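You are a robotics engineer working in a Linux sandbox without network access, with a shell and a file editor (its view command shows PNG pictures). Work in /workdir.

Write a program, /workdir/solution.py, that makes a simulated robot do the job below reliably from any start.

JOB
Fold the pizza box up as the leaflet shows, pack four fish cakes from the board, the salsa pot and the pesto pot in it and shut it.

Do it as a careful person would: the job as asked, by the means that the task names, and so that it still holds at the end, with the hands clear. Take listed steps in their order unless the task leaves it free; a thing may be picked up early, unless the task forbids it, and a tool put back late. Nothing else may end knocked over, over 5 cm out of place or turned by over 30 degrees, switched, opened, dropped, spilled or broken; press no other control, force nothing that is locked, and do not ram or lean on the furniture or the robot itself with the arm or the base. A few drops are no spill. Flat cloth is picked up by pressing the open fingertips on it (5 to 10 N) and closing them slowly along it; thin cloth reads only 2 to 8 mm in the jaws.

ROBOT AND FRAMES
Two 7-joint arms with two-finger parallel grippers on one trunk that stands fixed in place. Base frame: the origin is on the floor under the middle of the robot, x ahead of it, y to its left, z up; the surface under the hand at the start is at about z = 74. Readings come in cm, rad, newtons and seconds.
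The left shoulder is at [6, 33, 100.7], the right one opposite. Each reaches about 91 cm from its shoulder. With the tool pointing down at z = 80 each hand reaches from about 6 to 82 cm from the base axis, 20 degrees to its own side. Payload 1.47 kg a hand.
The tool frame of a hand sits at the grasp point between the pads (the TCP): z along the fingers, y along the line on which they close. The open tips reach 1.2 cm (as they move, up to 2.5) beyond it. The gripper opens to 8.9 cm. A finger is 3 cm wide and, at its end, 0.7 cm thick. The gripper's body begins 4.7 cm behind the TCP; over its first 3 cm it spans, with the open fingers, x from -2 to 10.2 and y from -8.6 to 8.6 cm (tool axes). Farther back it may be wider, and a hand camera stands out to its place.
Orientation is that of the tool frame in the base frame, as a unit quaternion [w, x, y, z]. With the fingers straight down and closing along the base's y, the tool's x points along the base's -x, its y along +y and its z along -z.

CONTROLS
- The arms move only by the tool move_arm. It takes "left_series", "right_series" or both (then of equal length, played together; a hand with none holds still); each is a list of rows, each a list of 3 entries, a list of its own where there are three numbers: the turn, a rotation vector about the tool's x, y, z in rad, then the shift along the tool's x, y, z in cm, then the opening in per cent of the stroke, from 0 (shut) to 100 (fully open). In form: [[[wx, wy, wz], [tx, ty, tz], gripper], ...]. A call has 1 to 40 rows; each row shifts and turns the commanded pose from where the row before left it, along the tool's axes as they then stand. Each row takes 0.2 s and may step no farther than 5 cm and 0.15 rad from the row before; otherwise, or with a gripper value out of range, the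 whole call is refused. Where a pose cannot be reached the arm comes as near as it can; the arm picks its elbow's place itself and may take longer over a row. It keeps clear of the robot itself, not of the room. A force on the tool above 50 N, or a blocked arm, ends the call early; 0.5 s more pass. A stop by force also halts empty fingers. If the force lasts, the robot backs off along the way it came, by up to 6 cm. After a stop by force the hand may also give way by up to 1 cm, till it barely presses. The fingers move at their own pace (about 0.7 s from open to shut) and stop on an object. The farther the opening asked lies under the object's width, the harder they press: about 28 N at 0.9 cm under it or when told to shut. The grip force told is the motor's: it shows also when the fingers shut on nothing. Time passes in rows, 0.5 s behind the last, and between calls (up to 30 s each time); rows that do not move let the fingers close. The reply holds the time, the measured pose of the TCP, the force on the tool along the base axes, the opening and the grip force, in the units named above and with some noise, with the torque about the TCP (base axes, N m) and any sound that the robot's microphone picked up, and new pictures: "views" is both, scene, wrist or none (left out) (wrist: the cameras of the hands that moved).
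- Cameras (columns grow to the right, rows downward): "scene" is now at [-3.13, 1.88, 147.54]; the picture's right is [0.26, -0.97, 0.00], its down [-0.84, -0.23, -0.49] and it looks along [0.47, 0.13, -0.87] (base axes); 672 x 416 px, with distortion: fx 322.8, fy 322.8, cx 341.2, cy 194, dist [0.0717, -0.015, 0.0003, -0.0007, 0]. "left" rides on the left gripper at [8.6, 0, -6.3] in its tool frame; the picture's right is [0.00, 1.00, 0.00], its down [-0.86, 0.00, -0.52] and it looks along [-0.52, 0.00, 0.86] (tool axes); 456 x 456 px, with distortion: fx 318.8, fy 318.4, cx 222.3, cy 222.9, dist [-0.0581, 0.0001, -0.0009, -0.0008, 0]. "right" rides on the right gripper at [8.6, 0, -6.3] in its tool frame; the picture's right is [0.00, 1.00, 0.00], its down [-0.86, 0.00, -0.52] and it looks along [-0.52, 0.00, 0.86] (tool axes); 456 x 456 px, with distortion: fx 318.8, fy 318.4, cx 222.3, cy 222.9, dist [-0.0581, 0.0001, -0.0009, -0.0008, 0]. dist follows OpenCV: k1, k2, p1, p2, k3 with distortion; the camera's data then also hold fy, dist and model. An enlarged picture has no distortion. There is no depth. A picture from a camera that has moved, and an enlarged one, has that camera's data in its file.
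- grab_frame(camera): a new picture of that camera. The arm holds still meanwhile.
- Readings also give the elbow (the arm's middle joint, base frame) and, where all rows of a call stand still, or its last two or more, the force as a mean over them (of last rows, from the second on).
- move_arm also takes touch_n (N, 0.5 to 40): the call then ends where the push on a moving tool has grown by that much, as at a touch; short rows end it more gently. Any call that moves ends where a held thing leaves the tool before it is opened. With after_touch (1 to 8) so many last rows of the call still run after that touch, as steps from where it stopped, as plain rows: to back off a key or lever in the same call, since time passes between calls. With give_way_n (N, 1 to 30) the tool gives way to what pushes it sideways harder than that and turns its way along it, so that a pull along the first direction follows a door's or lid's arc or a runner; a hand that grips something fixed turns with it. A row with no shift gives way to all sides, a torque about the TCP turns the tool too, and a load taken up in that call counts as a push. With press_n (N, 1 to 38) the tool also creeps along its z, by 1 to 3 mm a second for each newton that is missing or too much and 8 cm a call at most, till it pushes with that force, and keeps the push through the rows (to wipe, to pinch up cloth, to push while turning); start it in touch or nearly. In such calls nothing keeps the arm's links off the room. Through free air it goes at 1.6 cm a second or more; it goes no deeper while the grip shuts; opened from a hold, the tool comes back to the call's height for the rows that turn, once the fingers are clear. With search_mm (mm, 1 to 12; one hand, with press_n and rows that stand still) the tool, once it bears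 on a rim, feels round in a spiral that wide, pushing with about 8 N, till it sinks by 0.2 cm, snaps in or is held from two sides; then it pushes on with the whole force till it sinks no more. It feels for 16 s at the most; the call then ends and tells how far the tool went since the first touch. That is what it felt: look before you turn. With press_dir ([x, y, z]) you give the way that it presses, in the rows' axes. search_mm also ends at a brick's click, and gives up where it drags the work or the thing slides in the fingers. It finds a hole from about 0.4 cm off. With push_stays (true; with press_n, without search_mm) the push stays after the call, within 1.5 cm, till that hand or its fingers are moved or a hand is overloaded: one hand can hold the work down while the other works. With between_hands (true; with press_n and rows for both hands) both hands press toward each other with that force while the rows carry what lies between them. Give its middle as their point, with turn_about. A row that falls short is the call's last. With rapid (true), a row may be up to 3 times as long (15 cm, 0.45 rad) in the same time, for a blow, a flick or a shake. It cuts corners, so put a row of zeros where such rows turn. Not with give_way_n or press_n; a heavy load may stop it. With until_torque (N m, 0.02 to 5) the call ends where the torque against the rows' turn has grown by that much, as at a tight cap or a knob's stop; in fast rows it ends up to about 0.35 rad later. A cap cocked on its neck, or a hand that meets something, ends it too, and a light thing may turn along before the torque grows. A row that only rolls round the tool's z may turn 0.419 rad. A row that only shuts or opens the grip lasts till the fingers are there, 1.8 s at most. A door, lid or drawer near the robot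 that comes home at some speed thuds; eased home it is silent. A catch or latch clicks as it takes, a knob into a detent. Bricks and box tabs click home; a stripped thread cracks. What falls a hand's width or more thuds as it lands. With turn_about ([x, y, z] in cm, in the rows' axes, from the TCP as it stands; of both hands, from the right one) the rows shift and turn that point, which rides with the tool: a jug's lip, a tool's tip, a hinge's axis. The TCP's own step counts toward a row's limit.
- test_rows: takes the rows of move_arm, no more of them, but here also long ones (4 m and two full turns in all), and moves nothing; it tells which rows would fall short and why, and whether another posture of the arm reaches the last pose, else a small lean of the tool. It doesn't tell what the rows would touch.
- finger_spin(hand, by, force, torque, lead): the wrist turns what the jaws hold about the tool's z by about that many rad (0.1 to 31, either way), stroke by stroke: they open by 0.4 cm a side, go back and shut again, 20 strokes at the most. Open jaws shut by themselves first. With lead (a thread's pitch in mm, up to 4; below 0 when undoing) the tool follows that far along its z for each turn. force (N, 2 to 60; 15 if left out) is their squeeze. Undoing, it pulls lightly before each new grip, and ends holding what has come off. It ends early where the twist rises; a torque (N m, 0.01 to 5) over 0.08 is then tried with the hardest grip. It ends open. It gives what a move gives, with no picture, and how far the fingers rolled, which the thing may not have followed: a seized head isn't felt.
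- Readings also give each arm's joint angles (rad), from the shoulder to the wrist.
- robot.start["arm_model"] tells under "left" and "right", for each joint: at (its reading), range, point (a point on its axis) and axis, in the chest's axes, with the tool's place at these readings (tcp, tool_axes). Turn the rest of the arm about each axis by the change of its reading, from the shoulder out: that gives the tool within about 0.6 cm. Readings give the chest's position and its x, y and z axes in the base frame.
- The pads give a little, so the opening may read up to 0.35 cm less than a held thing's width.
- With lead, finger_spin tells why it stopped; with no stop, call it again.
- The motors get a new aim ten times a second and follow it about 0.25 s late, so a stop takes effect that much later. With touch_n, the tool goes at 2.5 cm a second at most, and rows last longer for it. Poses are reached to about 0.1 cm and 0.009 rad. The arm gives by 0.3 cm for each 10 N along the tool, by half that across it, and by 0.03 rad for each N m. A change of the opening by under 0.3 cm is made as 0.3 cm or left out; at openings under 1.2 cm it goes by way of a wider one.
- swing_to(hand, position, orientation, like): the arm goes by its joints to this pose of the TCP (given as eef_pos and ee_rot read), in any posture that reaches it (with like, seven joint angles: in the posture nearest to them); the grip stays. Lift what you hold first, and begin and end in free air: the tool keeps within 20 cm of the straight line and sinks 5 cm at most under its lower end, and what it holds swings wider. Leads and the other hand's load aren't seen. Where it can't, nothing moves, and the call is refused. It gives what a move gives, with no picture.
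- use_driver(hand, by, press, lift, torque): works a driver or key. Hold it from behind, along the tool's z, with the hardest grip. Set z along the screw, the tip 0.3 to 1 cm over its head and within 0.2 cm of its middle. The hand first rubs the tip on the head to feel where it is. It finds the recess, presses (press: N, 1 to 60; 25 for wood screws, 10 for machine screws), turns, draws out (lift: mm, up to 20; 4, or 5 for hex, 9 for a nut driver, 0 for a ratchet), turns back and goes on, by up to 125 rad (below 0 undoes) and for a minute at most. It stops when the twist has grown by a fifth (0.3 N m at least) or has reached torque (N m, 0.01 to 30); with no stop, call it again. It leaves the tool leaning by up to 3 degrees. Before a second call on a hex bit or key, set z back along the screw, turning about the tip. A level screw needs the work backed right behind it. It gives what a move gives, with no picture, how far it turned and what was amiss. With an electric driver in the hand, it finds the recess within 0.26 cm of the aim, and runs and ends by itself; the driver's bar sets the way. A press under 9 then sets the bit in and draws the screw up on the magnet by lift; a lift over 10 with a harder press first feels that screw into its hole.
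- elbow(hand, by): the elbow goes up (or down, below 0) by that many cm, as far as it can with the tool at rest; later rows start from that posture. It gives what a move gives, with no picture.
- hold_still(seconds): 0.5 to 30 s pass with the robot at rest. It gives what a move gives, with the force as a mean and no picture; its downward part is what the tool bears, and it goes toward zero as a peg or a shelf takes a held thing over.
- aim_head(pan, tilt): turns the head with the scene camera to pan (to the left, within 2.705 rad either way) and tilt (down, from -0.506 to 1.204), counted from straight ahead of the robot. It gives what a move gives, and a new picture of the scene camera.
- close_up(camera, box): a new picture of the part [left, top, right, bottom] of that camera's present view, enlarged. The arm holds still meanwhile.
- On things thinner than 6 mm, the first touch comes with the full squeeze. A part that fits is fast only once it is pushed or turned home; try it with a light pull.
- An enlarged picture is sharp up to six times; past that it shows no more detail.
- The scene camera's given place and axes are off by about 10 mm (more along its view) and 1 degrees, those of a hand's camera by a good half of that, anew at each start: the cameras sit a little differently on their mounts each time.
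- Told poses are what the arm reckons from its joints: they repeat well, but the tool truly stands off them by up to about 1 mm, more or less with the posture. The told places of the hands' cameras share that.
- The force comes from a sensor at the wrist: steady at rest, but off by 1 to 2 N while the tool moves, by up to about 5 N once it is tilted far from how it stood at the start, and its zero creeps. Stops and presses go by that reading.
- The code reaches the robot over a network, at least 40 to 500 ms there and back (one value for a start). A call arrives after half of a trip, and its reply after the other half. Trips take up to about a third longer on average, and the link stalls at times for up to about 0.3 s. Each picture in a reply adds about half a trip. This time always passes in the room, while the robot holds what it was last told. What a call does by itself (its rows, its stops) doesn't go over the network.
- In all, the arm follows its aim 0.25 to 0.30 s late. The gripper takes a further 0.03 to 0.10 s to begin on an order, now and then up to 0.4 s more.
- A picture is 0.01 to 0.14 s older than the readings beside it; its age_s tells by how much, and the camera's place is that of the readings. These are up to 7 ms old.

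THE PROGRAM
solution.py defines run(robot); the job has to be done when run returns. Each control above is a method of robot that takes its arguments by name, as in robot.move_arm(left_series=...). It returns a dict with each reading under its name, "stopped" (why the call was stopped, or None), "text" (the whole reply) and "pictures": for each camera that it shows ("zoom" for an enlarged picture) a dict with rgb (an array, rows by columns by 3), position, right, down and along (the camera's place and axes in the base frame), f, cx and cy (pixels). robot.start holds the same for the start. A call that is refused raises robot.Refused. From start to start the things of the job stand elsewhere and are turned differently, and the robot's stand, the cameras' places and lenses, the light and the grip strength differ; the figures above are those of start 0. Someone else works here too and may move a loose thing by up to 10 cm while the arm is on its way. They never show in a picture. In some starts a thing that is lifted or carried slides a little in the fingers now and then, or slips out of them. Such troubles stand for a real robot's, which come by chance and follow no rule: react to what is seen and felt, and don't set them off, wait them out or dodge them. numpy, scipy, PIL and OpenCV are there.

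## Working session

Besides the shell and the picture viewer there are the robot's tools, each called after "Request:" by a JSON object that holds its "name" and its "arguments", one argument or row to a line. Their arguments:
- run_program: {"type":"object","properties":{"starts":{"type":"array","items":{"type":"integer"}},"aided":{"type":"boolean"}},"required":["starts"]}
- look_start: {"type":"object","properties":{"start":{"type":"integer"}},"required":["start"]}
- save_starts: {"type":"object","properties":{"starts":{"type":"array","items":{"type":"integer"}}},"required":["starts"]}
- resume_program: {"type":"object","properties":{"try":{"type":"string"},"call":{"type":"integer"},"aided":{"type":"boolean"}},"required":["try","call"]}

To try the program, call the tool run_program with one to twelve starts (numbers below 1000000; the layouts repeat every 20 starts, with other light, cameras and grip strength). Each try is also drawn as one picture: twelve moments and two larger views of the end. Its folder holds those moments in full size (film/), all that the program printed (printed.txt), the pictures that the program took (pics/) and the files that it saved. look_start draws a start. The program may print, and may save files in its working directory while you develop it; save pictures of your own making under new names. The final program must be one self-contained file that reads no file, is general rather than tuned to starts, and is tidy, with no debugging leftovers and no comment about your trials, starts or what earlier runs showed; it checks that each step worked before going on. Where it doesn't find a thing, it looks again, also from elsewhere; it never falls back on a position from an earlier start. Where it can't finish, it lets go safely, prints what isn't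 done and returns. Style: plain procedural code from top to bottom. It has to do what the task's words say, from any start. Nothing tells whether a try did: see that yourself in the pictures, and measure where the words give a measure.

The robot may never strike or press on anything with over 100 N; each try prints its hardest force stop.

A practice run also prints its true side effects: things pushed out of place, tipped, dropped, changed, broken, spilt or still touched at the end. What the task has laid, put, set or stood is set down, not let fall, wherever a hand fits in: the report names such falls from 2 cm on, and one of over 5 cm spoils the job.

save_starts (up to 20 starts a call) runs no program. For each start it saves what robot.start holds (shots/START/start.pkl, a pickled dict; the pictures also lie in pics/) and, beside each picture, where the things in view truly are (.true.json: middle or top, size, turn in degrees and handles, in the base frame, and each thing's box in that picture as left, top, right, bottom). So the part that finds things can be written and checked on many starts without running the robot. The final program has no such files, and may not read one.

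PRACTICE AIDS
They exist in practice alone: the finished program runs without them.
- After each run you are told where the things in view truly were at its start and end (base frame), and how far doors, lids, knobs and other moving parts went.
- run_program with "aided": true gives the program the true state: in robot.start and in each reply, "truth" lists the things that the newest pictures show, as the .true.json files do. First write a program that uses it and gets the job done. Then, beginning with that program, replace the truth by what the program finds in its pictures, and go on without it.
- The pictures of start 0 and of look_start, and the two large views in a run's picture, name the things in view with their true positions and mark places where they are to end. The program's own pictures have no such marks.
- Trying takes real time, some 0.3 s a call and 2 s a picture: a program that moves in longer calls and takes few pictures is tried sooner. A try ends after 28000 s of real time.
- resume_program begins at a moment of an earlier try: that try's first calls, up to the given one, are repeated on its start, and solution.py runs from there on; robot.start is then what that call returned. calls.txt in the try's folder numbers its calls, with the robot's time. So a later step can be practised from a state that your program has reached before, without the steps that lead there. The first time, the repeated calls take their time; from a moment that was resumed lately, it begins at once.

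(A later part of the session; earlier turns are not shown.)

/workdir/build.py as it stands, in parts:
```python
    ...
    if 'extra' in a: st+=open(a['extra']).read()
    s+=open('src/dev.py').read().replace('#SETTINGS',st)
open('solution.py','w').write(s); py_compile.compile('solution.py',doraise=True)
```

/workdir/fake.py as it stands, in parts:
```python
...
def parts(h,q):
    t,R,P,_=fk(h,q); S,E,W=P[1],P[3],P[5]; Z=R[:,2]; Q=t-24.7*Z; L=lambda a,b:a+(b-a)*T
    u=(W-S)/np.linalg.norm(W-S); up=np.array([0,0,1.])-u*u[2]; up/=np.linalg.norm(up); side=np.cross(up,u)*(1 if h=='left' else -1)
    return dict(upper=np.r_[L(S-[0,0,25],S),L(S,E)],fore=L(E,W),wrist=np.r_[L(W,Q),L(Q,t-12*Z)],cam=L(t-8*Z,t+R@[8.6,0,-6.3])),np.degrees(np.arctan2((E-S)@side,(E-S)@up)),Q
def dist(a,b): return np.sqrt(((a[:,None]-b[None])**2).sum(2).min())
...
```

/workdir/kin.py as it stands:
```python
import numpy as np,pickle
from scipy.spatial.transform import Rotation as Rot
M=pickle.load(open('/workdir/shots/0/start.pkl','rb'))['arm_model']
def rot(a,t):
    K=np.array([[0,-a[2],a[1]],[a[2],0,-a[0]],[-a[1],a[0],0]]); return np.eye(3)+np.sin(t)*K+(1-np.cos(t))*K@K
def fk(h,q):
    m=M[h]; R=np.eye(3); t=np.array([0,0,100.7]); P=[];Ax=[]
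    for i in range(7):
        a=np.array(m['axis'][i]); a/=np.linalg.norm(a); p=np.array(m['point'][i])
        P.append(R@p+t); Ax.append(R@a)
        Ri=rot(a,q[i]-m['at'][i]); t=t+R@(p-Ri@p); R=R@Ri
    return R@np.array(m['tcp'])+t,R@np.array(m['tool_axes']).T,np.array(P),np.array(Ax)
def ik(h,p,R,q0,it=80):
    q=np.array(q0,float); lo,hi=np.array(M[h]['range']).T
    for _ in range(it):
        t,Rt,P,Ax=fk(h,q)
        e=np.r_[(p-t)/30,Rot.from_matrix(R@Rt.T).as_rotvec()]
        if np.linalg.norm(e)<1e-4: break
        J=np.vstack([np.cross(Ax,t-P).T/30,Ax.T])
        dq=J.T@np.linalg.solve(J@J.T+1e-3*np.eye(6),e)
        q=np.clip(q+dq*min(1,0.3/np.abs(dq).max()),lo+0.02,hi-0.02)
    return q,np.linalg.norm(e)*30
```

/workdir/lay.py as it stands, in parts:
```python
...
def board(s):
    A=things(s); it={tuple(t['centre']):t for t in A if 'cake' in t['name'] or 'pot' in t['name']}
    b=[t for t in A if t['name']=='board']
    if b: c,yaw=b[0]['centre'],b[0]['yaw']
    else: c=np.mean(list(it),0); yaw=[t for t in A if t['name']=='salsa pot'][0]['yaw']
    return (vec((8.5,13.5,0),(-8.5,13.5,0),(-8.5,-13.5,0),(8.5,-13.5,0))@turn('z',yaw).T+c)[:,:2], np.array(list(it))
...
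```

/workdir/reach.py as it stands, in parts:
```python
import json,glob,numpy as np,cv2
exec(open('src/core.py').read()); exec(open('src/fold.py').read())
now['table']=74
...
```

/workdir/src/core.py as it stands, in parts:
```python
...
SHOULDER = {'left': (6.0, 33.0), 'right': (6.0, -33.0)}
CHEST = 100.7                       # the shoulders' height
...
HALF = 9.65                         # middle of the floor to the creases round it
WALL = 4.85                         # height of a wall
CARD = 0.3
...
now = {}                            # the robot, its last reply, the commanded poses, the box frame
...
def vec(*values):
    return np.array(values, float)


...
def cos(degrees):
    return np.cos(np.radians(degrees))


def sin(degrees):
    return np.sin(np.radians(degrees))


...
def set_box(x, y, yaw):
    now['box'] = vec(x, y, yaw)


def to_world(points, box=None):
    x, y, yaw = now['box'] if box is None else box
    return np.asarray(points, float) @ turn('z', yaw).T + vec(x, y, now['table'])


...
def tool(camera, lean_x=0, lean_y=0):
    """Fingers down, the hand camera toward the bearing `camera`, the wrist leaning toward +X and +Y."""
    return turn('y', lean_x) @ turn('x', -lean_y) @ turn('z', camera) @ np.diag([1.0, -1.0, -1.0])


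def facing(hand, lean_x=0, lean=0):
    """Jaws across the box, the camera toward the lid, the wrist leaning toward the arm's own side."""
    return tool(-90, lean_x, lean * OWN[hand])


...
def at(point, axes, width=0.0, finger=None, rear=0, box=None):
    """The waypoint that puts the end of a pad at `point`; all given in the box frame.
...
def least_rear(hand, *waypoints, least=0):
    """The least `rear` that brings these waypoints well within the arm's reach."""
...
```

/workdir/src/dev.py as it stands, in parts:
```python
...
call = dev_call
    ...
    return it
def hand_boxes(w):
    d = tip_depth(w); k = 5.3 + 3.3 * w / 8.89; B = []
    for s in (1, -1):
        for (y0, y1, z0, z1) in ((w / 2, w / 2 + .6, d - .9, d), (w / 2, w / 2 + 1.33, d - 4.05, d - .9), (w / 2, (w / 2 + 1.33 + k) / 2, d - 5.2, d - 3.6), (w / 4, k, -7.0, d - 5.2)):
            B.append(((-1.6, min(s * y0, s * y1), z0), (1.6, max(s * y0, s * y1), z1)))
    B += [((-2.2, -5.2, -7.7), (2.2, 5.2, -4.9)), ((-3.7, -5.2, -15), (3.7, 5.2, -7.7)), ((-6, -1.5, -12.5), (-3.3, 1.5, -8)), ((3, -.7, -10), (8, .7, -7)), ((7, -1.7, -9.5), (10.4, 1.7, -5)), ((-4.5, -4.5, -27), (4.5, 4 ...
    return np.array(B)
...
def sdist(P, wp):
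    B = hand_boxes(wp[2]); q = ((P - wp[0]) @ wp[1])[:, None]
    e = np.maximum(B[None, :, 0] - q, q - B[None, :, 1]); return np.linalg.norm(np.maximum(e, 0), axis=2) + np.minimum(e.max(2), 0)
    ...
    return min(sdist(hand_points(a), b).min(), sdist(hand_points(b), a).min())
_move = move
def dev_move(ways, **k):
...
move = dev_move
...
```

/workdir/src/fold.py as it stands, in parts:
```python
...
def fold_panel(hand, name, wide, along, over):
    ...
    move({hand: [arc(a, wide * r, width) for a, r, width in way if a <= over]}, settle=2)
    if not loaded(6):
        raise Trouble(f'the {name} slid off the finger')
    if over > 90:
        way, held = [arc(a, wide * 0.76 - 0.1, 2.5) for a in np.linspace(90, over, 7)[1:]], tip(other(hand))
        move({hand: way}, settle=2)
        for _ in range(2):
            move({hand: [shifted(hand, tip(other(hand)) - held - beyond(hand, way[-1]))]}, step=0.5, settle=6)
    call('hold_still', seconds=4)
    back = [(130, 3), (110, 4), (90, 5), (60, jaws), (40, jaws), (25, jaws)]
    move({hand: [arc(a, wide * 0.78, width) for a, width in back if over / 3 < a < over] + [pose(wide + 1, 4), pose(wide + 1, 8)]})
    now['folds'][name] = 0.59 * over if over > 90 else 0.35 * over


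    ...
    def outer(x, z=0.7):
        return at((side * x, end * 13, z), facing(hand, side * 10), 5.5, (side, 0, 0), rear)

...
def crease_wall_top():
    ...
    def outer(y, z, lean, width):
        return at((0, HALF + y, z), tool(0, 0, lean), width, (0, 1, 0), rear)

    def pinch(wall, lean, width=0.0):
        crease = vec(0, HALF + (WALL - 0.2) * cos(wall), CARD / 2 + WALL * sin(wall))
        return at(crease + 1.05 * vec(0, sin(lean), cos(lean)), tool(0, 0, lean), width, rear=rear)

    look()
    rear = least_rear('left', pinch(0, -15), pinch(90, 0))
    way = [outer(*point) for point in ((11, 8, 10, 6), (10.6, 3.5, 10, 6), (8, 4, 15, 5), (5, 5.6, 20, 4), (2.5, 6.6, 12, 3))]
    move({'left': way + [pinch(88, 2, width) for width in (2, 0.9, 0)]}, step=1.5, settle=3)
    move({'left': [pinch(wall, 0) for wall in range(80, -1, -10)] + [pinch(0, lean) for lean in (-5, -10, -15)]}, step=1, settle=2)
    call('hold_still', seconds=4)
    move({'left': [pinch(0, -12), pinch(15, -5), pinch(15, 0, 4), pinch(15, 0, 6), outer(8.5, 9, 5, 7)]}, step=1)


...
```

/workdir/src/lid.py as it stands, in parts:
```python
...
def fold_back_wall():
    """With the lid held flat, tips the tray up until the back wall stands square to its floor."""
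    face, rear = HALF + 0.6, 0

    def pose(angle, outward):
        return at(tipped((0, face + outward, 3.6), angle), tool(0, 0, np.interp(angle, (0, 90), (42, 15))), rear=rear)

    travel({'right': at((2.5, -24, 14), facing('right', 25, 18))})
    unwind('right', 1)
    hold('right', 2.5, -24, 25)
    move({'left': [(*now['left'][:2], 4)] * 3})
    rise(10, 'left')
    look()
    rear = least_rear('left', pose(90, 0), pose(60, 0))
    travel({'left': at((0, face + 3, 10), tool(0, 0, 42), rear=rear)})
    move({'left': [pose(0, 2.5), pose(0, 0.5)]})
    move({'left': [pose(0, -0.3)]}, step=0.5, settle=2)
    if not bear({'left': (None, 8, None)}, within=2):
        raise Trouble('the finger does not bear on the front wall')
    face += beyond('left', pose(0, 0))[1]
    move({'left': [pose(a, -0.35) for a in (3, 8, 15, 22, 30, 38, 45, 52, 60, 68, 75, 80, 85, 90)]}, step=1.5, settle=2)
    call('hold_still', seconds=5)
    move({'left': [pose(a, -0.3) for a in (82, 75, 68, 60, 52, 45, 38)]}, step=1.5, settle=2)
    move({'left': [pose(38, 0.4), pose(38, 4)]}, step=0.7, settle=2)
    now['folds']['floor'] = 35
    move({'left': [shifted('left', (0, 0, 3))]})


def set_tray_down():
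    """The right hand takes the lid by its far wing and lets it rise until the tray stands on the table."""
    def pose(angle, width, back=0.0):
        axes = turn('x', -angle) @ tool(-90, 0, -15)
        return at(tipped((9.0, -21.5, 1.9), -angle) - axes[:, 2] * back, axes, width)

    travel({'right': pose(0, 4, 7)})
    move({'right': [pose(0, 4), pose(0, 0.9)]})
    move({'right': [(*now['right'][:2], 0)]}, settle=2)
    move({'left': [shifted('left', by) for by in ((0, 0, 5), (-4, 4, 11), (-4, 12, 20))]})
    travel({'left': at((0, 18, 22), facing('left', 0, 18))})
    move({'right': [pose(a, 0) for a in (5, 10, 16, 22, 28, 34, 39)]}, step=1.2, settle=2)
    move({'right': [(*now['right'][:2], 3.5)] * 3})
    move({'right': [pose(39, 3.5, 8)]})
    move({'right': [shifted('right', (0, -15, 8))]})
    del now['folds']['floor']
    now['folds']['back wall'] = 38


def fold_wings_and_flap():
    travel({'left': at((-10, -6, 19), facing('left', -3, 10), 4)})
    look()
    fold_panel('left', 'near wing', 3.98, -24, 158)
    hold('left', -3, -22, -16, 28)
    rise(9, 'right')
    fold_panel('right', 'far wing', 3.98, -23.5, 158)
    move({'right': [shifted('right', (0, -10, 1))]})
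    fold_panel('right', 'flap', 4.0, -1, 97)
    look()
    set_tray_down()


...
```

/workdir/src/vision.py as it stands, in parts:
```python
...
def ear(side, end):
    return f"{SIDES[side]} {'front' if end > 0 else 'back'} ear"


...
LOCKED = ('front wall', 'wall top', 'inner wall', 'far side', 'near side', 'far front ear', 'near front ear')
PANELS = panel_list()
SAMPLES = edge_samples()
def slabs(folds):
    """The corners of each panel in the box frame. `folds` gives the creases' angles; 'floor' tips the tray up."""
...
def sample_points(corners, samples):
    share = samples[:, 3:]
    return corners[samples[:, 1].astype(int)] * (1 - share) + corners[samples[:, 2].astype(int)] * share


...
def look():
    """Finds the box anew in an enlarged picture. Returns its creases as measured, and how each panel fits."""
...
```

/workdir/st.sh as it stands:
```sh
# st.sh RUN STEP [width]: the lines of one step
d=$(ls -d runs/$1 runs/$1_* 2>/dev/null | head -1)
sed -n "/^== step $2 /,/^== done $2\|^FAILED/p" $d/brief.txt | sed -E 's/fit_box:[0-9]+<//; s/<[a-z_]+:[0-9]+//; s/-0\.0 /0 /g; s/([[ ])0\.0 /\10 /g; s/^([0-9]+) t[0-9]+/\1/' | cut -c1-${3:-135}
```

```bash
cd /workdir && sh st.sh 084 4 150 | grep -v "^  !\|look" | cut -c1-140| head -13
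```

```text
== step 4 roll_inner_wall call 135
rear 0
137 crease_wall_top:1316 L[0 10.0 4.8] F[0.3 3.0 0.2] w0.3 g25.0 fw=88 iw=-2 lbe=-13 lfe=89 ls=83 rbe=-12 rfe=89 rs=85 wt=2
138 crease_wall_top:1318 L[0 10.8 4.8] F[-0.4 0.5 4.1] w0.3 g25.1 fw=79 iw=0 lfe=88 wt=10
140 crease_wall_top:1318 L[0 11.7 4.5] F[-2.2 0.8 8.8] w0.3 g24.5 fw=68 iw=3 lfe=85 rfe=86 wt=19
142 crease_wall_top:1318 L[0 12.7 3.9] F[-3.2 4.5 12.9] w0.3 g25.1 fw=55 lfe=82 rfe=84 wt=32
144 crease_wall_top:1318 L[0 13.7 3.0] F[-4.5 10.4 15.3] w0.3 g25.3 fw=38 wt=49
146 crease_wall_top:1318 L[0 14.4 1.8] F[-3.5 11.6 11.5] w0.3 g25.4 fw=20 wt=67
148 crease_wall_top:1318 L[0 14.7 0.4] F[-1.9 9.7 7.1] w0.3 g25.0 fw=2 wt=84
150 crease_wall_top:1319 L[0 14.7 0.4] F[-2.4 11.9 9.3] w0.3 g24.8 iw=7 wt=96
152 crease_wall_top:1320 L[0 14.7 0.4] F[-2.5 11.3 8.7] w0.3 g25.0 R[0.1 -1.5 0.8] F[-0.3 -2.6 33.5] w0.0 g21.9 
153 crease_wall_top:1321 L[-0.1 14.7 9.3] F[-0.1 -0.2 0.0] w6.9 g0.1 fw=16 iw=1 wt=55
154 roll_inner_wall:904 L[-0.1 15.7 6.4] F[-0.2 0.3 0.1] w6.9 g0.1 
```

```bash
cd /workdir && python3 - <<'E'
s=open('src/fold.py').read()
old=s[s.index("    def pinch(wall, lean, width=0.0):"):s.index("    call('hold_still', seconds=4)\n    move({'left': [pinch(0, -12)")]
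new='''    def pinch(wall, lean, width=0.0):
        """The pads reach down to the crease, so that the next one, close above it, is clamped and stays straight."""
        radius, gap = WALL - np.interp(wall, (0, 30, 90), (0.25, 0.4, 0)), np.interp(wall, (0, 60), (0.25, 0.1))
        crease = vec(0, HALF + radius * cos(wall), CARD / 2 + radius * sin(wall))
        return at(crease + gap * vec(0, sin(lean), cos(lean)), tool(0, 0, lean), width, rear=rear)

    look()
    rear = least_rear('left', pinch(0, -15), pinch(90, 0))
    way = [outer(*point) for point in ((11, 8, 10, 6), (10.6, 3.5, 10, 6), (8, 4, 15, 5), (5, 5.4, 20, 4), (2.5, 6, 12, 3))]
    move({'left': way + [pinch(88, 2, width) for width in (2, 0.9, 0)]}, step=1.5, settle=3)
    move({'left': [pinch(wall, 0) for wall in range(80, -1, -10)] + [pinch(0, lean) for lean in (-5, -10, -15)]}, step=1, settle=2)
'''
s=s.replace(old,new); open('src/fold.py','w').write(s)
E
sh st.sh 079_start4 7 150 | head -60; ls runs/079_start4/film runs/079_start4/pics | tail -30
```

```text
== step 7 fold_wings_and_flap call 185
186 fold_wings_and_flap:1087 L[-10.0 -5.9 18.6] F[-0.5 -0.4 -0.1] w4.0 g0.0 bw=36
   fit 187 look:561 [51.1 -20.8 -0.0] share 0.82/109 box[0.03 -2.10 0.02] tilt36 fbe=83(0/0) nbe=83(0/0) f=37(15/24)
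188 fold_panel:759 L[-11.3 -23.8 8.8] F[-0.5 0 0.0] w6.3 g0.0 
189 fold_panel:763 L[-11.3 -24.0 1.5] F[-1.0 0.6 6.1] w6.3 g1.2 
190 fold_panel:765 L[-10.0 -24.1 1.4] F[-7.3 1.3 6.4] w6.4 g4.2 
191 bear:235 L[-9.9 -24.1 1.4] F[-10.2 1.4 5.9] w6.5 g5.8 R[2.5 -24.1 0.7] F[-0.6 0.5 32.0] w0.0 g20.1 
192 bear:235 L[-9.9 -24.2 1.4] F[-13.8 2.5 3.8] w6.6 g7.4 R[2.5 -24.1 0.7] F[-0.5 0.5 31.8] w0.0 g20.5 
193 fold_panel:773 L[-9.5 -24.2 3.1] F[-15.5 1.9 0.1] w6.6 g7.6 rlw=26
194 fold_panel:776 L[-11.0 -23.8 2.5] F[-0.7 -0.2 -0.2] w6.3 g0.0 rlw=7
195 fold_panel:779 L[-9.8 -24.0 2.8] F[-11.7 2.3 -0.8] w6.5 g6.1 rlw=22
196 fold_panel:787 L[-8.4 -24.0 3.9] F[-5.6 0.4 1.4] w3.0 g2.6 rlw=78
197 fold_panel:792 L[-5.8 -24.1 2.6] F[-5.4 2.3 4.6] w2.5 g1.7 rlw=155
198 fold_panel:794 L[-5.3 -24.2 2.7] F[-5.3 1.1 3.4] w2.5 g2.2 
199 fold_panel:794 L[-5.2 -24.1 2.6] F[-5.4 -0.8 3.6] w2.5 g2.2 rlw=159
200 fold_panel:795 L[-5.1 -24.1 2.6] F[-5.0 -0.7 3.5] w2.5 g2.0 R[2.8 -24.2 0.7] F[5.7 0 30.4] w0.0 g20.1 
201 fold_panel:797 L[-11.0 -23.8 8.6] F[-0.6 0.3 -1.3] w6.3 g0.0 rlw=95
202 press_down:679 L[-3.3 -21.4 9.8] F[0 0.3 0.3] w0.0 g21.1 bw=28
   fit 203 look:561 [52.0 -20.8 -1.3] share 0.68/120 box[0.01 -1.36 0.27] tilt28 fbe=83(0/0) nbe=83(0/0) f=26(2/21) nw=91(18/18)
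   fit 204 look:561 [52.0 -20.8 -1.2] share 0.72/128 box[0.01 -1.36 0.23] tilt28 fbe=83(0/0) nbe=83(0/0) f=7(4/19) nw=92(24/24)
205 press_down:683 L[-3.1 -21.9 4.3] F[-3.6 -1.8 32.4] w0.0 g21.6 bw=16 rbe=86
   fit 206 look:561 [52.0 -20.9 -1.3] share 0.85/124 box[0.03 -0.55 0.26] tilt16 fbe=86(4/4) nbe=83(0/0) f=16(2/6) nw=94(5/5)
207 rise:288 R[1.4 -23.9 7.2] F[0.3 0.7 0.4] w0.0 g20.2 
208 fold_panel:759 R[11.1 -23.5 8.3] F[0.2 1.0 -0.2] w6.3 g0.1 
209 fold_panel:763 R[11.2 -23.4 0.3] F[-0.3 1.5 3.1] w6.3 g0.7 
210 fold_panel:765 R[9.8 -23.7 0.4] F[10.7 -1.7 0.4] w6.4 g5.4 bw=18 l=-2
211 bear:235 L[-3.0 -21.8 4.2] F[-5.9 0.4 32.7] w0.0 g21.5 R[9.7 -23.8 0.4] F[11.3 -2.5 0.8] w6.4 g5.7 
212 bear:235 L[-3.0 -21.8 4.2] F[-6.8 1.2 33.0] w0.0 g21.9 R[9.5 -23.9 0.4] F[14.1 -3.8 0.6] w6.4 g7.2 
213 fold_panel:773 R[8.8 -24.2 3.2] F[15.7 -6.8 0.8] w6.5 g10.1 bw=29 llw=9
214 fold_panel:776 R[10.6 -23.4 1.7] F[0 0.6 0.6] w6.2 g0.1 bw=19 llw=1
  ! 214 fold_panel:776 stopped in row 2 (right hand): the held thing left the tool; the commanded pose is now the measured one
215 fold_panel:776 L[-3.1 -22.0 4.4] F[-8.5 2.1 31.7] w0.0 g21.8 
216 fold_panel:776 R[10.4 -23.6 1.7] F[0.4 0.6 0.4] w6.2 g0.1 
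217 fold_panel:779 R[8.6 -23.9 2.9] F[10.9 -3.2 0.1] w6.4 g6.2 bw=28 llw=3
218 fold_panel:787 R[7.7 -24.4 3.7] F[8.6 -8.3 3.6] w3.2 g3.7 bw=16 l=6 llw=50
219 fold_panel:792 R[5.4 -23.6 2.2] F[8.1 -0.3 7.2] w2.6 g3.7 l=-0 llw=96
220 fold_panel:794 R[4.8 -23.5 1.7] F[6.2 0.9 11.5] w2.5 g1.9 llw=121
221 fold_panel:794 R[4.8 -23.5 1.5] F[5.0 0.8 12.2] w2.5 g1.6 llw=128
222 fold_panel:795 L[-3.2 -22.1 4.4] F[-10.2 1.4 31.2] w0.0 g22.0 R[4.7 -23.5 1.5] F[4.0 0.8 11.9] w2.6 g1.4 
223 fold_panel:797 R[10.4 -23.6 8.2] F[0 0.2 0.3] w6.3 g0.0 llw=75
224 fold_wings_and_flap:1093 R[10.4 -33.6 9.3] F[0.4 0.4 0.1] w6.3 g0.1 
225 fold_panel:759 R[-1.2 -34.8 8.3] F[-0.2 0.8 0.4] w6.3 g0.1 
226 fold_panel:763 R[-1.1 -34.9 0.5] F[-0.8 0 5.2] w6.4 g1.7 
227 fold_panel:765 R[-0.9 -33.2 0.5] F[0.2 -2.8 6.1] w6.4 g3.2 
228 fold_panel:767 R[-1.2 -34.7 1.8] F[0.2 0.9 0.3] w6.3 g0.0 
229 fold_panel:763 R[-1.0 -34.9 0.5] F[-1.7 -0.2 5.6] w6.4 g2.0 l=-2
230 fold_panel:765 R[-1.0 -32.9 0.5] F[0.2 -2.0 5.4] w6.4 g2.8 
231 fold_panel:767 R[-1.1 -34.7 1.8] F[0.6 0.7 0.5] w6.3 g0.0 
232 fold_panel:763 R[-1.1 -34.9 0.4] F[-1.9 0.2 5.4] w6.4 g1.2 
233 fold_panel:765 R[-0.9 -32.7 0.5] F[0.3 -2.3 6.0] w6.4 g2.9 
234 fold_panel:767 R[-1.1 -34.7 1.8] F[0.2 0.8 0.5] w6.3 g0.0 
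235 fold_panel:763 R[-1.0 -34.9 0.4] F[-1.3 0.1 5.2] w6.4 g1.4 
236 fold_panel:765 R[-1.0 -32.4 0.5] F[0.2 -2.5 6.0] w6.4 g2.2 
237 fold_panel:767 R[-1.1 -34.7 1.8] F[0.2 0.5 0.2] w6.3 g0.3 
238 fold_panel:763 R[-1.1 -34.9 0.4] F[-2.7 -0.5 6.0] w6.4 g2.3 
239 fold_panel:765 R[-1.0 -32.2 0.5] F[0 -1.9 6.0] w6.4 g1.7 
240 fold_panel:767 R[-1.1 -34.7 1.8] F[0.1 0.8 0.3] w6.3 g0.0 
241 fold_panel:763 R[-1.1 -34.9 0.4] F[-1.9 -0.1 5.7] w6.4 g1.9 
242 fold_panel:765 R[-1.0 -32.0 0.5] F[0.1 -1.7 5.7] w6.4 g2.1 
243 fold_panel:767 R[-1.1 -34.7 1.8] F[0 0.7 0.6] w6.3 g0.1 
124_left.json
124_left.png
128_zoom.json
128_zoom.png
133_zoom.json
133_zoom.png
156_zoom.json
156_zoom.png
173_zoom.json
173_zoom.png
180_zoom.json
180_zoom.png
200_right.json
200_right.png
205_zoom.json
205_zoom.png
209_zoom.json
209_zoom.png
212_zoom.json
212_zoom.png
226_zoom.json
226_zoom.png
243_zoom.json
243_zoom.png
244_zoom.json
244_zoom.png
246_zoom.json
246_zoom.png
291_zoom.json
291_zoom.png
```

```bash
cd /workdir && ls runs/079_start4/*.jpg | tail -8; python3 - <<'E'
import cv2,numpy as np
ims=[cv2.imread('runs/079_start4/fit%04d.jpg'%n) for n in (187,204,206)]
cv2.imwrite('pics/m.png',np.concatenate(ims,1))
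print([i.shape for i in ims])
E
grep -A14 "^# 205 " runs/079_start4/log.txt | cut -c1-200; cat fake.py | head -80
```

```text
runs/079_start4/fit0146.jpg
runs/079_start4/fit0168.jpg
runs/079_start4/fit0172.jpg
runs/079_start4/fit0175.jpg
runs/079_start4/fit0187.jpg
runs/079_start4/fit0203.jpg
runs/079_start4/fit0204.jpg
runs/079_start4/fit0206.jpg
[(416, 672, 3), (416, 672, 3), (416, 672, 3)]
# 205 move_arm {} {'left_series': 8}
time: 434.4
left_eef_pos: [48.31, -40.33, 79.04]
left_ee_rot: [-0.33, -0.512, 0.632, -0.479]
left_contact_force: [-3.7, -2.1, 32.4]
left_mean force: [-3.67, -1.69, 32.42]
left_ft_torque: [2.9, 1.05, 0.34]
left_grip_width: 0.0
left_finger_force: 21.6
left_joint angles: [0.85, 1.319, 0.328, 0.848, 1.71, 0.391, -2.524]
left_elbow: [24.29, 9.69, 103.2]
right_eef_pos: [54.79, -45.74, 76.8]
right_ee_rot: [-0.04, -0.66, 0.709, 0.247]
right_contact_force: [6.0, -0.3, 29.8]
right_mean force: [5.99, -0.11, 30.0]
"""kinematic dry run of the whole choreography: python3 fake.py [starts] [v]"""
import sys,re,pickle,numpy as np
from multiprocessing import Pool
from scipy.spatial.transform import Rotation as Rot
import cv2
import lay
from kin import M
AX={h:np.array([np.array(a)/np.linalg.norm(a) for a in M[h]['axis']]) for h in ('left','right')}
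PT={h:np.array(M[h]['point']) for h in AX}; AT={h:np.array(M[h]['at']) for h in AX}; LIM={h:np.array(M[h]['range']).T for h in AX}
def fk(h,q):
    Rs=Rot.from_rotvec(AX[h]*(q-AT[h])[:,None]).as_matrix(); R=np.eye(3); t=np.array([0,0,100.7]); P=np.empty((7,3));A=np.empty((7,3))
    for i in range(7):
        p=PT[h][i]; P[i]=R@p+t; A[i]=R@AX[h][i]; R=R@Rs[i]; t=P[i]-R@p
    return R@M[h]['tcp']+t,R@np.array(M[h]['tool_axes']).T,P,A
def ik(h,p,R,q,it=8):
    lo,hi=LIM[h]; q=np.array(q,float)
    for _ in range(it):
        t,Rt,P,A=fk(h,q); e=np.r_[(p-t)/30,cv2.Rodrigues(R@Rt.T)[0].ravel()]
        if np.linalg.norm(e)<3e-4: break
        J=np.vstack([np.cross(A,t-P).T/30,A.T])
        for k in range(2):
            dq=J.T@np.linalg.solve(J@J.T+3e-4*np.eye(6),e); out=(q+dq>hi)|(q+dq<lo)
            if not out.any(): break
            J[:,out]=0
        q=np.clip(q+dq*min(1,0.3/(1e-9+np.abs(dq).max())),lo,hi)
    return q,np.linalg.norm(e)*30
T=np.linspace(0,1,12)[:,None]
def parts(h,q):
    t,R,P,_=fk(h,q); S,E,W=P[1],P[3],P[5]; Z=R[:,2]; Q=t-24.7*Z; L=lambda a,b:a+(b-a)*T
    u=(W-S)/np.linalg.norm(W-S); up=np.array([0,0,1.])-u*u[2]; up/=np.linalg.norm(up); side=np.cross(up,u)*(1 if h=='left' else -1)
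    return dict(upper=np.r_[L(S-[0,0,25],S),L(S,E)],fore=L(E,W),wrist=np.r_[L(W,Q),L(Q,t-12*Z)],cam=L(t-8*Z,t+R@[8.6,0,-6.3])),np.degrees(np.arctan2((E-S)@side,(E-S)@up)),Q
def dist(a,b): return np.sqrt(((a[:,None]-b[None])**2).sum(2).min())
NEED={('wrist','upper'):14.7,('wrist','fore'):13,('fore','fore'):14,('fore','upper'):14.5,('wrist','wrist'):13,('cam','fore'):8.6,('cam','wrist'):8,('cam','upper'):10}
class Big:
    def __matmul__(s,o): return 100
def dry(s,verbose=False,extra=''):
    G={}; exec(''.join(open('src/%s.py'%n).read() for n in 'core vision fold pack lid main'.split()),G); exec(extra,G); now=G['now']
    st=pickle.load(open('shots/%d/start.pkl'%s,'rb')); q={h:np.array(st[h+'_joint angles']) for h in AX}
    cmd={h:fk(h,q[h])[:2] for h in AX}; w=dict(left=8.89,right=8.89); worst={}; cur=['']; trace=[]
    def where():
        f=sys._getframe(2); n=[]
        while f:
            if f.f_globals is G and f.f_code.co_name not in('call','move','travel','follow','<lambda>'): n.append('%s:%d'%(f.f_code.co_name,f.f_lineno))
            f=f.f_back
        return '<'.join(n[:1]+n[1:][-1:])
    def note(k,v,info=''):
        if v<worst.get((cur[0],k),(99,))[0]: worst[cur[0],k]=(v,where(),info)
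    def check():
        A={h:parts(h,q[h]) for h in AX}
        for (a,b),need in NEED.items():
            note('gap',dist(A['left'][0][a],A['right'][0][b])-need,'L%s-R%s'%(a,b)); note('gap',dist(A['right'][0][a],A['left'][0][b])-need,'R%s-L%s'%(a,b))
        for h in AX:
            m=np.minimum(q[h]-LIM[h][0],LIM[h][1]-q[h]); note('joint',m.min()*10,'%s J%d=%.2f'%(h,m.argmin()+1,q[h][m.argmin()]))
            note('stretch',(q[h][3]-0.75)*10,h); note('swivel',(80-abs(A[h][1]))/5,'%s %.0f'%(h,A[h][1]))
    def reply():
        r=dict(stopped=None,text='heard: click, click',left_finger_force=5,time=0)
        for h in AX:
            t,R,P,_=fk(h,q[h]); x=Rot.from_matrix(R).as_quat()
            r.update({h+'_eef_pos':t,h+'_ee_rot':x[[3,0,1,2]],h+'_joint angles':q[h].copy(),h+'_grip_width':max(w[h],1),h+'_elbow':P[3]})
        trace.append((where(),{h:(q[h].copy(),parts(h,q[h])[1],r[h+'_eef_pos']) for h in AX}))
        return r
    class Robot:
        Refused=ValueError; start=dict(reply(),arm_model=M)
        def move_arm(self,**k):
            for i in range(max(len(k.get(h+'_series',())) for h in AX)):
                for h in AX:
                    if h+'_series' not in k: continue
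                    r,t,g=k[h+'_series'][i]; p,R=cmd[h]; w[h]=g*.0889
                    for f in ((.5,1) if np.linalg.norm(t)>2 or np.linalg.norm(r)>.07 else (1,)):
                        cmd[h]=p+R@t*f,R@Rot.from_rotvec(np.array(r)*f).as_matrix(); q[h],e=ik(h,*cmd[h],q[h])
                    if e>0.1: note('short',-e,h)
                check()
            return reply()
        def hold_still(self,**k): return reply()
        def swing_to(self,hand,position,orientation,like):
            cmd[hand]=np.array(position),Rot.from_quat(np.array(orientation)[[1,2,3,0]]).as_matrix()
            q[hand],e=ik(hand,*cmd[hand],like,60)
            if e>.1: note('short',-e,'swing '+hand)
            check(); return reply()
    B,it=lay.board(s); box=[t for t in lay.things(s) if t['name']=='pizza box'][0]
```

View /workdir/pics/m.png

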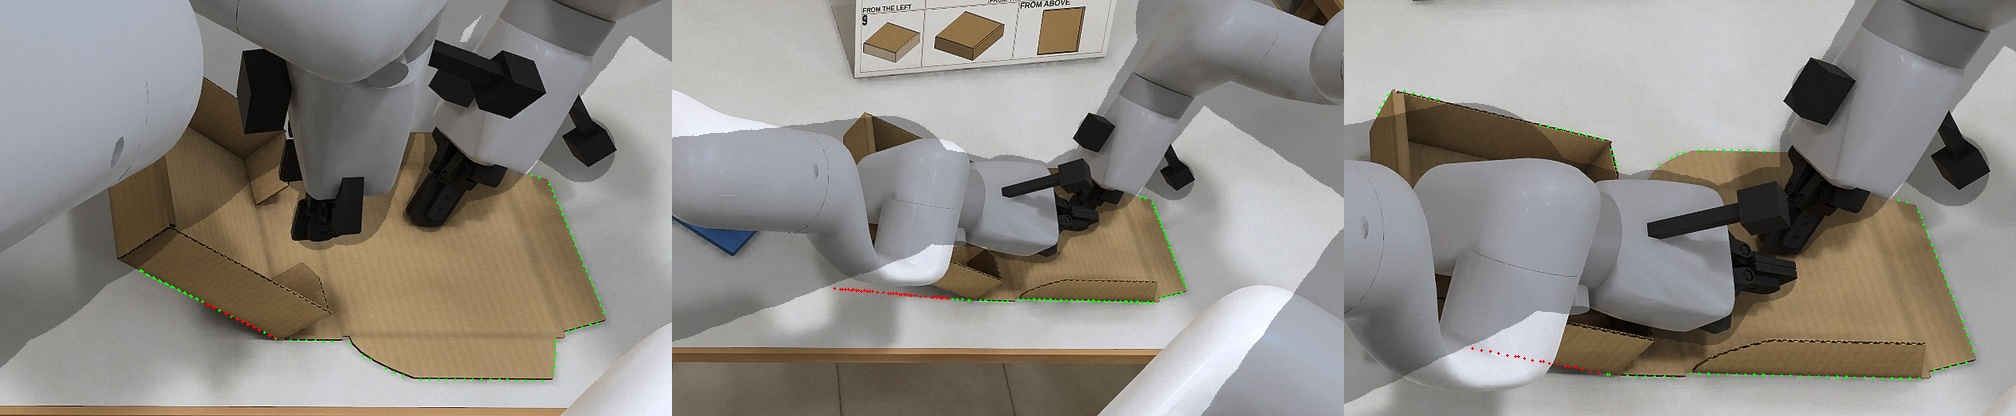

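```bash
cd /workdir && sed -n 80,140p fake.py; cat lay.py | head -30; python3 - <<'E'
import lay,numpy as np
from kin import M
print(M['left']['range'])
for s in (4,14,1): print(s,np.round(lay.board(s)[0],1).tolist())
E
```

```text
    B,it=lay.board(s); box=[t for t in lay.things(s) if t['name']=='pizza box'][0]
    def survey():
        G['travel']({h:(G['vec'](36,49*G['OWN'][h]-3,100),G['tool'](-90),8.89) for h in AX})
        for h in AX: G['unwind'](h)
        now.update(board=B,edge=lay.EDGE[s]+1.5*(s!=4),box=np.array([*box['centre'][:2],G['wrap'](box['yaw']-180)]))
    items=[['fish cake',p[:2],1] for p in it]
    def all_items():
        G['travel']({'left':G['at']((0,42,22),G['facing']('left',0,18),6.6)}); G['unwind']('left'); return [tuple(i) for i in items]
    pi=G['pack_item']
    def pack_item(kind,place,slot):
        pi(kind,place,slot); [i for i in items if i[1] is place][0][1]=G['to_world']((*slot,0))[:2]; return True
    G['CONTENTS']=['fish cake']*len(items)
    one={n:np.ones(50) for n in G['PANELS']}
    eo=G['ears_out']; G['pick']=lambda *a:[0]; G['project']=lambda *a:[0]
    G.update(survey=G.get('fake_survey',survey),look=lambda *a,**k:(dict(now['folds']),one),snap=lambda c:dict(warm=0),enlarged=lambda *a:None,look_round=lambda v:True,bear=lambda *a,**k:True,force=lambda h:Big(),
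             fit_box=lambda v,f,b,loose=(),cameras=():(b,f,now['mounts'],dict(one,**{n:np.zeros(5) for n in loose if 'ear' in n})),all_items=all_items,pack_item=pack_item,find_items=lambda v,p,r:[('fish cake',p,1)])
    G['begin'](Robot()); out=[]
    for i,(_,step) in enumerate(G['STEPS']):
        cur[0]=i
        try: step()
        except G['Trouble'] as e: out.append('   TROUBLE %d %s'%(i,e))
        if i==5: place=now['box'].copy()
    out.append('start %d tray %s'%(s,np.round(place,1)))
    for (i,k),(v,wh,info) in sorted(worst.items()):
        if v<{'gap':1.5,'joint':1.5,'stretch':0.5,'swivel':0,'short':0}[k]: out.append('   %d %s %.1f %s %s'%(i,k,v,info,wh))
    if verbose:
        last={h:0 for h in AX}
        for wh,d in trace:
            if np.abs(d[verbose][0]-last[verbose]).max()>.5: last[verbose]=d[verbose][0]; out.append('%-48s %s %s sw%.0f'%(wh,np.round(d[verbose][2]).astype(int),np.round(d[verbose][0],1),d[verbose][1]))
    return '\n'.join(out)
if __name__=='__main__':
    S=range(20) if sys.argv[1]=='all' else [int(x) for x in sys.argv[1].split(',')]
    v=sys.argv[2] if len(sys.argv)>2 else False
    with Pool() as p: print('\n'.join(p.starmap(dry,[(s,v) for s in S])))
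import json,glob,numpy as np,cv2
exec(''.join(open('src/%s.py'%n).read() for n in 'core vision fold pack lid'.split()))
now['table']=74
EDGE = [19,18,29,18,35,23,19,28,22,24,19,24,25,25,29,24,29,30,19,18]
def things(s):
    A=[]
    for f in glob.glob('shots/%d/pics/*.true.json'%s):
        T=json.load(open(f)); A+=T if isinstance(T,list) else T['things']
    return A
def board(s):
    A=things(s); it={tuple(t['centre']):t for t in A if 'cake' in t['name'] or 'pot' in t['name']}
    b=[t for t in A if t['name']=='board']
    if b: c,yaw=b[0]['centre'],b[0]['yaw']
    else: c=np.mean(list(it),0); yaw=[t for t in A if t['name']=='salsa pot'][0]['yaw']
    return (vec((8.5,13.5,0),(-8.5,13.5,0),(-8.5,-13.5,0),(8.5,-13.5,0))@turn('z',yaw).T+c)[:,:2], np.array(list(it))
if __name__=='__main__':
  corners = vec((10.5, 10.5), (-10.5, 10.5), (-14, -37), (14, -37), (-3, 15), (3, 15))
  for s in range(20):
    B,it=board(s); now['board']=B; now['edge']=EDGE[s]
    lf=[t for t in things(s) if 'leaflet' in t['name']]
    print(s,'edge',EDGE[s],'board',B.mean(0).round(),'blank',blank_place()[:2],'maxy',[(x,clear_of_board((x,8,0),corners,1)[1]) for x in (38,42,46,51) if x>=EDGE[s]+15.5], 'leaf',np.round(lf[0]['centre'][:2]) if lf else '')
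[[-3.05433, 3.05433], [-2.02458, 2.05949], [-3.05433, 3.05433], [-0.05236, 3.15905], [-3.05433, 3.05433], [-1.65806, 3.10669], [-3.05433, 3.05433]]
4 [[78.6, 11.9], [65.0, 22.2], [48.7, 0.6], [62.3, -9.6]]
14 [[65.8, 6.5], [60.8, 22.8], [35.0, 14.9], [40.0, -1.4]]
1 [[58.0, 27.1], [42.7, 34.6], [30.8, 10.3], [46.1, 2.8]]
```

```bash
cd /workdir && cat > hold4.py <<'E'
import numpy as np, fake, pickle
G={}; exec(''.join(open('src/%s.py'%n).read() for n in 'core vision fold pack lid main'.split()),G); globals().update(G)
d=open('src/dev.py').read(); exec(d[d.index('def hand_boxes'):d.index('_move = move')])
now['table']=74
q=np.array([0.85, 1.319, 0.328, 0.848, 1.71, 0.391, -2.524])
for j in (1.2,1,.8,.6,.5,.4,.3,.2):
    q[3]=j; t,R,P,A=fake.fk('left',q); print(j,round(np.linalg.norm(P[5]-P[1]),1),end='; ')
print(P[1])
def stretch(position, axes):
    arm = vec(*SHOULDER['left'], CHEST) - position + 24.7 * axes[:, 2]
    return np.hypot(np.linalg.norm(np.cross(arm, axes[:, 2])) - 7.6, arm @ axes[:, 2])
folds=dict.fromkeys(LOCKED,90); folds.update({'floor':36,ear(1,-1):88,ear(-1,-1):88,'near wing':95})
def pts():
    return to_world(sample_points(np.concatenate(slabs(folds)),SAMPLES[[list(PANELS)[int(i)] not in('lid','back wall','flap','far wing') for i in SAMPLES[:,0]]]))
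def arm_gap(wp,P):
    q,e=fake.ik('left',wp[0],wp[1],[0.85,0.8,0.1,1.1,0.5,0.8,-2.0],80); A=fake.parts('left',q)[0]
    return min(fake.dist(A['wrist'],P)-5.5,fake.dist(A['fore'],P)-6),q,e
if __name__=='__main__':
  for box in ((51,-21,0),(50.3,-20.3,0),(46.5,-16.5,0)):
    set_box(*box); P=pts(); print(box)
    for X,Y in ((-3,-22),(-3.5,-20),(-4,-19)):
      for lx,ly in ((-16,28),(-20,32),(-22,38),(-12,38),(-25,42)):
        axes=facing('left',lx,ly); touch=CARD+1.6*abs(axes[2,0])+.6*abs(axes[2,1])
        wp=at((X,Y,touch),axes); g,q,e=arm_gap(wp,P)
        print('  ',X,Y,lx,ly,'stretch %.1f %.1f hand %.1f arm %.1f'%(stretch(*wp[:2]),stretch(*at((X,Y,touch+5),axes)[:2]),sdist(P,wp).min(),g),np.round(q,1),'%.1f'%e)
E
OMP_NUM_THREADS=1 python3 hold4.py
```

```text
1.2 59.8; 1 62.0; 0.8 63.6; 0.6 64.6; 0.5 64.8; 0.4 64.9; 0.3 64.8; 0.2 64.6; [  6.   33.  100.7]
(51, -21, 0)
   -3 -22 -16 28 stretch 66.4 66.1 hand -0.0 arm 2.2 [ 1.1  1.4  0.   0.6  0.   0.6 -0.6] 1.6
   -3 -22 -20 32 stretch 64.9 64.5 hand -0.3 arm 0.9 [ 1.1  1.5 -0.   0.4  0.   0.6 -0.6] 0.1
   -3 -22 -22 38 stretch 63.7 63.0 hand -0.5 arm 1.3 [ 1.2  1.4 -0.3  0.7  0.6  0.3 -1. ] 0.0
   -3 -22 -12 38 stretch 64.8 64.3 hand 0.2 arm -0.2 [ 1.1  1.5 -0.2  0.4  0.6  0.6 -0.9] 0.0
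   -3 -22 -25 42 stretch 62.9 62.1 hand -0.6 arm 0.6 [ 1.2  1.4 -0.2  0.8  0.7  0.2 -1.2] 0.0
   -3.5 -20 -16 28 stretch 64.4 64.1 hand 1.0 arm 2.6 [ 1.2  1.4 -0.3  0.6  0.5  0.6 -0.8] 0.0
   -3.5 -20 -20 32 stretch 62.9 62.5 hand 0.8 arm 1.8 [ 1.2  1.3 -0.3  0.9  0.6  0.4 -0.9] 0.0
   -3.5 -20 -22 38 stretch 61.7 61.0 hand 0.0 arm 0.4 [ 1.2  1.2 -0.2  1.   0.7  0.2 -1.1] 0.0
   -3.5 -20 -12 38 stretch 62.8 62.3 hand 0.6 arm 0.4 [ 1.1  1.3 -0.1  0.9  0.7  0.4 -1.1] 0.0
   -3.5 -20 -25 42 stretch 61.0 60.2 hand -0.8 arm -0.7 [ 1.2  1.2 -0.1  1.   0.8  0.1 -1.3] 0.0
   -4 -19 -16 28 stretch 63.3 62.9 hand 0.6 arm 2.2 [ 1.2  1.3 -0.3  0.8  0.5  0.5 -0.8] 0.0
   -4 -19 -20 32 stretch 61.8 61.4 hand 0.4 arm 1.1 [ 1.2  1.2 -0.3  1.   0.6  0.3 -0.9] 0.0
   -4 -19 -22 38 stretch 60.6 59.9 hand -0.3 arm -0.3 [ 1.2  1.2 -0.2  1.1  0.7  0.2 -1.2] 0.0
   -4 -19 -12 38 stretch 61.7 61.2 hand 0.2 arm 0.8 [ 1.1  1.2 -0.1  1.   0.7  0.3 -1.1] 0.0
   -4 -19 -25 42 stretch 59.9 59.1 hand -1.1 arm -1.4 [ 1.1  1.2 -0.   1.1  0.8  0.  -1.4] 0.0
(50.3, -20.3, 0)
   -3 -22 -16 28 stretch 65.4 65.1 hand -0.0 arm 2.0 [ 1.1  1.5  0.   0.4 -0.   0.7 -0.6] 1.1
   -3 -22 -20 32 stretch 64.0 63.5 hand -0.3 arm 2.2 [ 1.2  1.4 -0.4  0.7  0.5  0.5 -0.8] 0.0
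   -3 -22 -22 38 stretch 62.7 62.1 hand -0.5 arm 1.7 [ 1.2  1.3 -0.2  0.9  0.7  0.3 -1.1] 0.0
   -3 -22 -12 38 stretch 63.8 63.3 hand 0.2 arm 0.5 [ 1.1  1.4 -0.2  0.7  0.6  0.5 -1. ] 0.0
   -3 -22 -25 42 stretch 62.0 61.2 hand -0.6 arm 0.6 [ 1.2  1.3 -0.1  0.9  0.8  0.1 -1.3] 0.0
   -3.5 -20 -16 28 stretch 63.4 63.1 hand 1.0 arm 2.9 [ 1.2  1.3 -0.3  0.8  0.5  0.5 -0.8] 0.0
   -3.5 -20 -20 32 stretch 62.0 61.5 hand 0.8 arm 1.8 [ 1.2  1.2 -0.3  1.   0.6  0.3 -0.9] 0.0
   -3.5 -20 -22 38 stretch 60.8 60.1 hand 0.0 arm 0.4 [ 1.2  1.2 -0.2  1.1  0.7  0.2 -1.2] 0.0
   -3.5 -20 -12 38 stretch 61.9 61.4 hand 0.6 arm 0.7 [ 1.1  1.2 -0.1  1.   0.7  0.4 -1.1] 0.0
   -3.5 -20 -25 42 stretch 60.1 59.2 hand -0.8 arm -0.7 [ 1.1  1.2 -0.   1.1  0.8  0.  -1.4] 0.0
   -4 -19 -16 28 stretch 62.3 62.0 hand 0.6 arm 2.2 [ 1.2  1.2 -0.3  0.9  0.5  0.5 -0.9] 0.0
   -4 -19 -20 32 stretch 60.9 60.4 hand 0.4 arm 1.1 [ 1.3  1.2 -0.3  1.1  0.6  0.3 -1. ] 0.0
   -4 -19 -22 38 stretch 59.7 59.0 hand -0.3 arm -0.3 [ 1.2  1.2 -0.1  1.1  0.7  0.1 -1.2] 0.0
   -4 -19 -12 38 stretch 60.8 60.2 hand 0.2 arm 0.8 [ 1.1  1.2 -0.1  1.1  0.7  0.3 -1.2] 0.0
   -4 -19 -25 42 stretch 59.0 58.1 hand -1.1 arm -1.4 [ 1.1  1.2  0.   1.2  0.9 -0.  -1.5] 0.0
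(46.5, -16.5, 0)
   -3 -22 -16 28 stretch 60.3 60.0 hand -0.0 arm 4.0 [ 1.3  1.1 -0.3  1.1  0.6  0.4 -0.9] 0.0
   -3 -22 -20 32 stretch 58.9 58.4 hand -0.3 arm 3.0 [ 1.3  1.1 -0.3  1.2  0.7  0.2 -1. ] 0.0
   -3 -22 -22 38 stretch 57.6 56.9 hand -0.5 arm 1.7 [ 1.2  1.1 -0.1  1.3  0.8  0.  -1.3] 0.0
   -3 -22 -12 38 stretch 58.7 58.1 hand 0.2 arm 2.1 [ 1.1  1.1 -0.   1.2  0.8  0.2 -1.2] 0.0
   -3 -22 -25 42 stretch 57.0 56.1 hand -0.6 arm 0.6 [ 1.1  1.1  0.1  1.3  0.9 -0.1 -1.6] 0.0
   -3.5 -20 -16 28 stretch 58.3 58.0 hand 1.0 arm 2.9 [ 1.3  1.  -0.3  1.3  0.6  0.3 -0.9] 0.0
   -3.5 -20 -20 32 stretch 56.9 56.4 hand 0.8 arm 1.8 [ 1.3  1.  -0.2  1.4  0.7  0.2 -1.1] 0.0
   -3.5 -20 -22 38 stretch 55.7 55.0 hand 0.0 arm 0.4 [ 1.2  1.  -0.   1.4  0.8 -0.  -1.4] 0.0
   -3.5 -20 -12 38 stretch 56.7 56.1 hand 0.6 arm 1.6 [ 1.1  1.   0.   1.4  0.8  0.2 -1.3] 0.0
   -3.5 -20 -25 42 stretch 55.0 54.1 hand -0.8 arm -0.7 [ 1.   1.   0.3  1.4  0.9 -0.2 -1.7] 0.0
   -4 -19 -16 28 stretch 57.2 56.8 hand 0.6 arm 2.2 [ 1.3  1.  -0.3  1.4  0.6  0.3 -1. ] 0.0
   -4 -19 -20 32 stretch 55.8 55.3 hand 0.4 arm 1.1 [ 1.3  1.  -0.2  1.4  0.7  0.1 -1.1] 0.0
   -4 -19 -22 38 stretch 54.6 53.8 hand -0.3 arm -0.3 [ 1.1  1.   0.   1.5  0.9 -0.1 -1.4] 0.0
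   -4 -19 -12 38 stretch 55.6 55.0 hand 0.2 arm 0.8 [ 1.1  1.   0.1  1.4  0.8  0.1 -1.4] 0.0
   -4 -19 -25 42 stretch 53.9 53.0 hand -1.1 arm -1.4 [ 0.9  1.   0.4  1.4  0.9 -0.3 -1.8] 0.0
```

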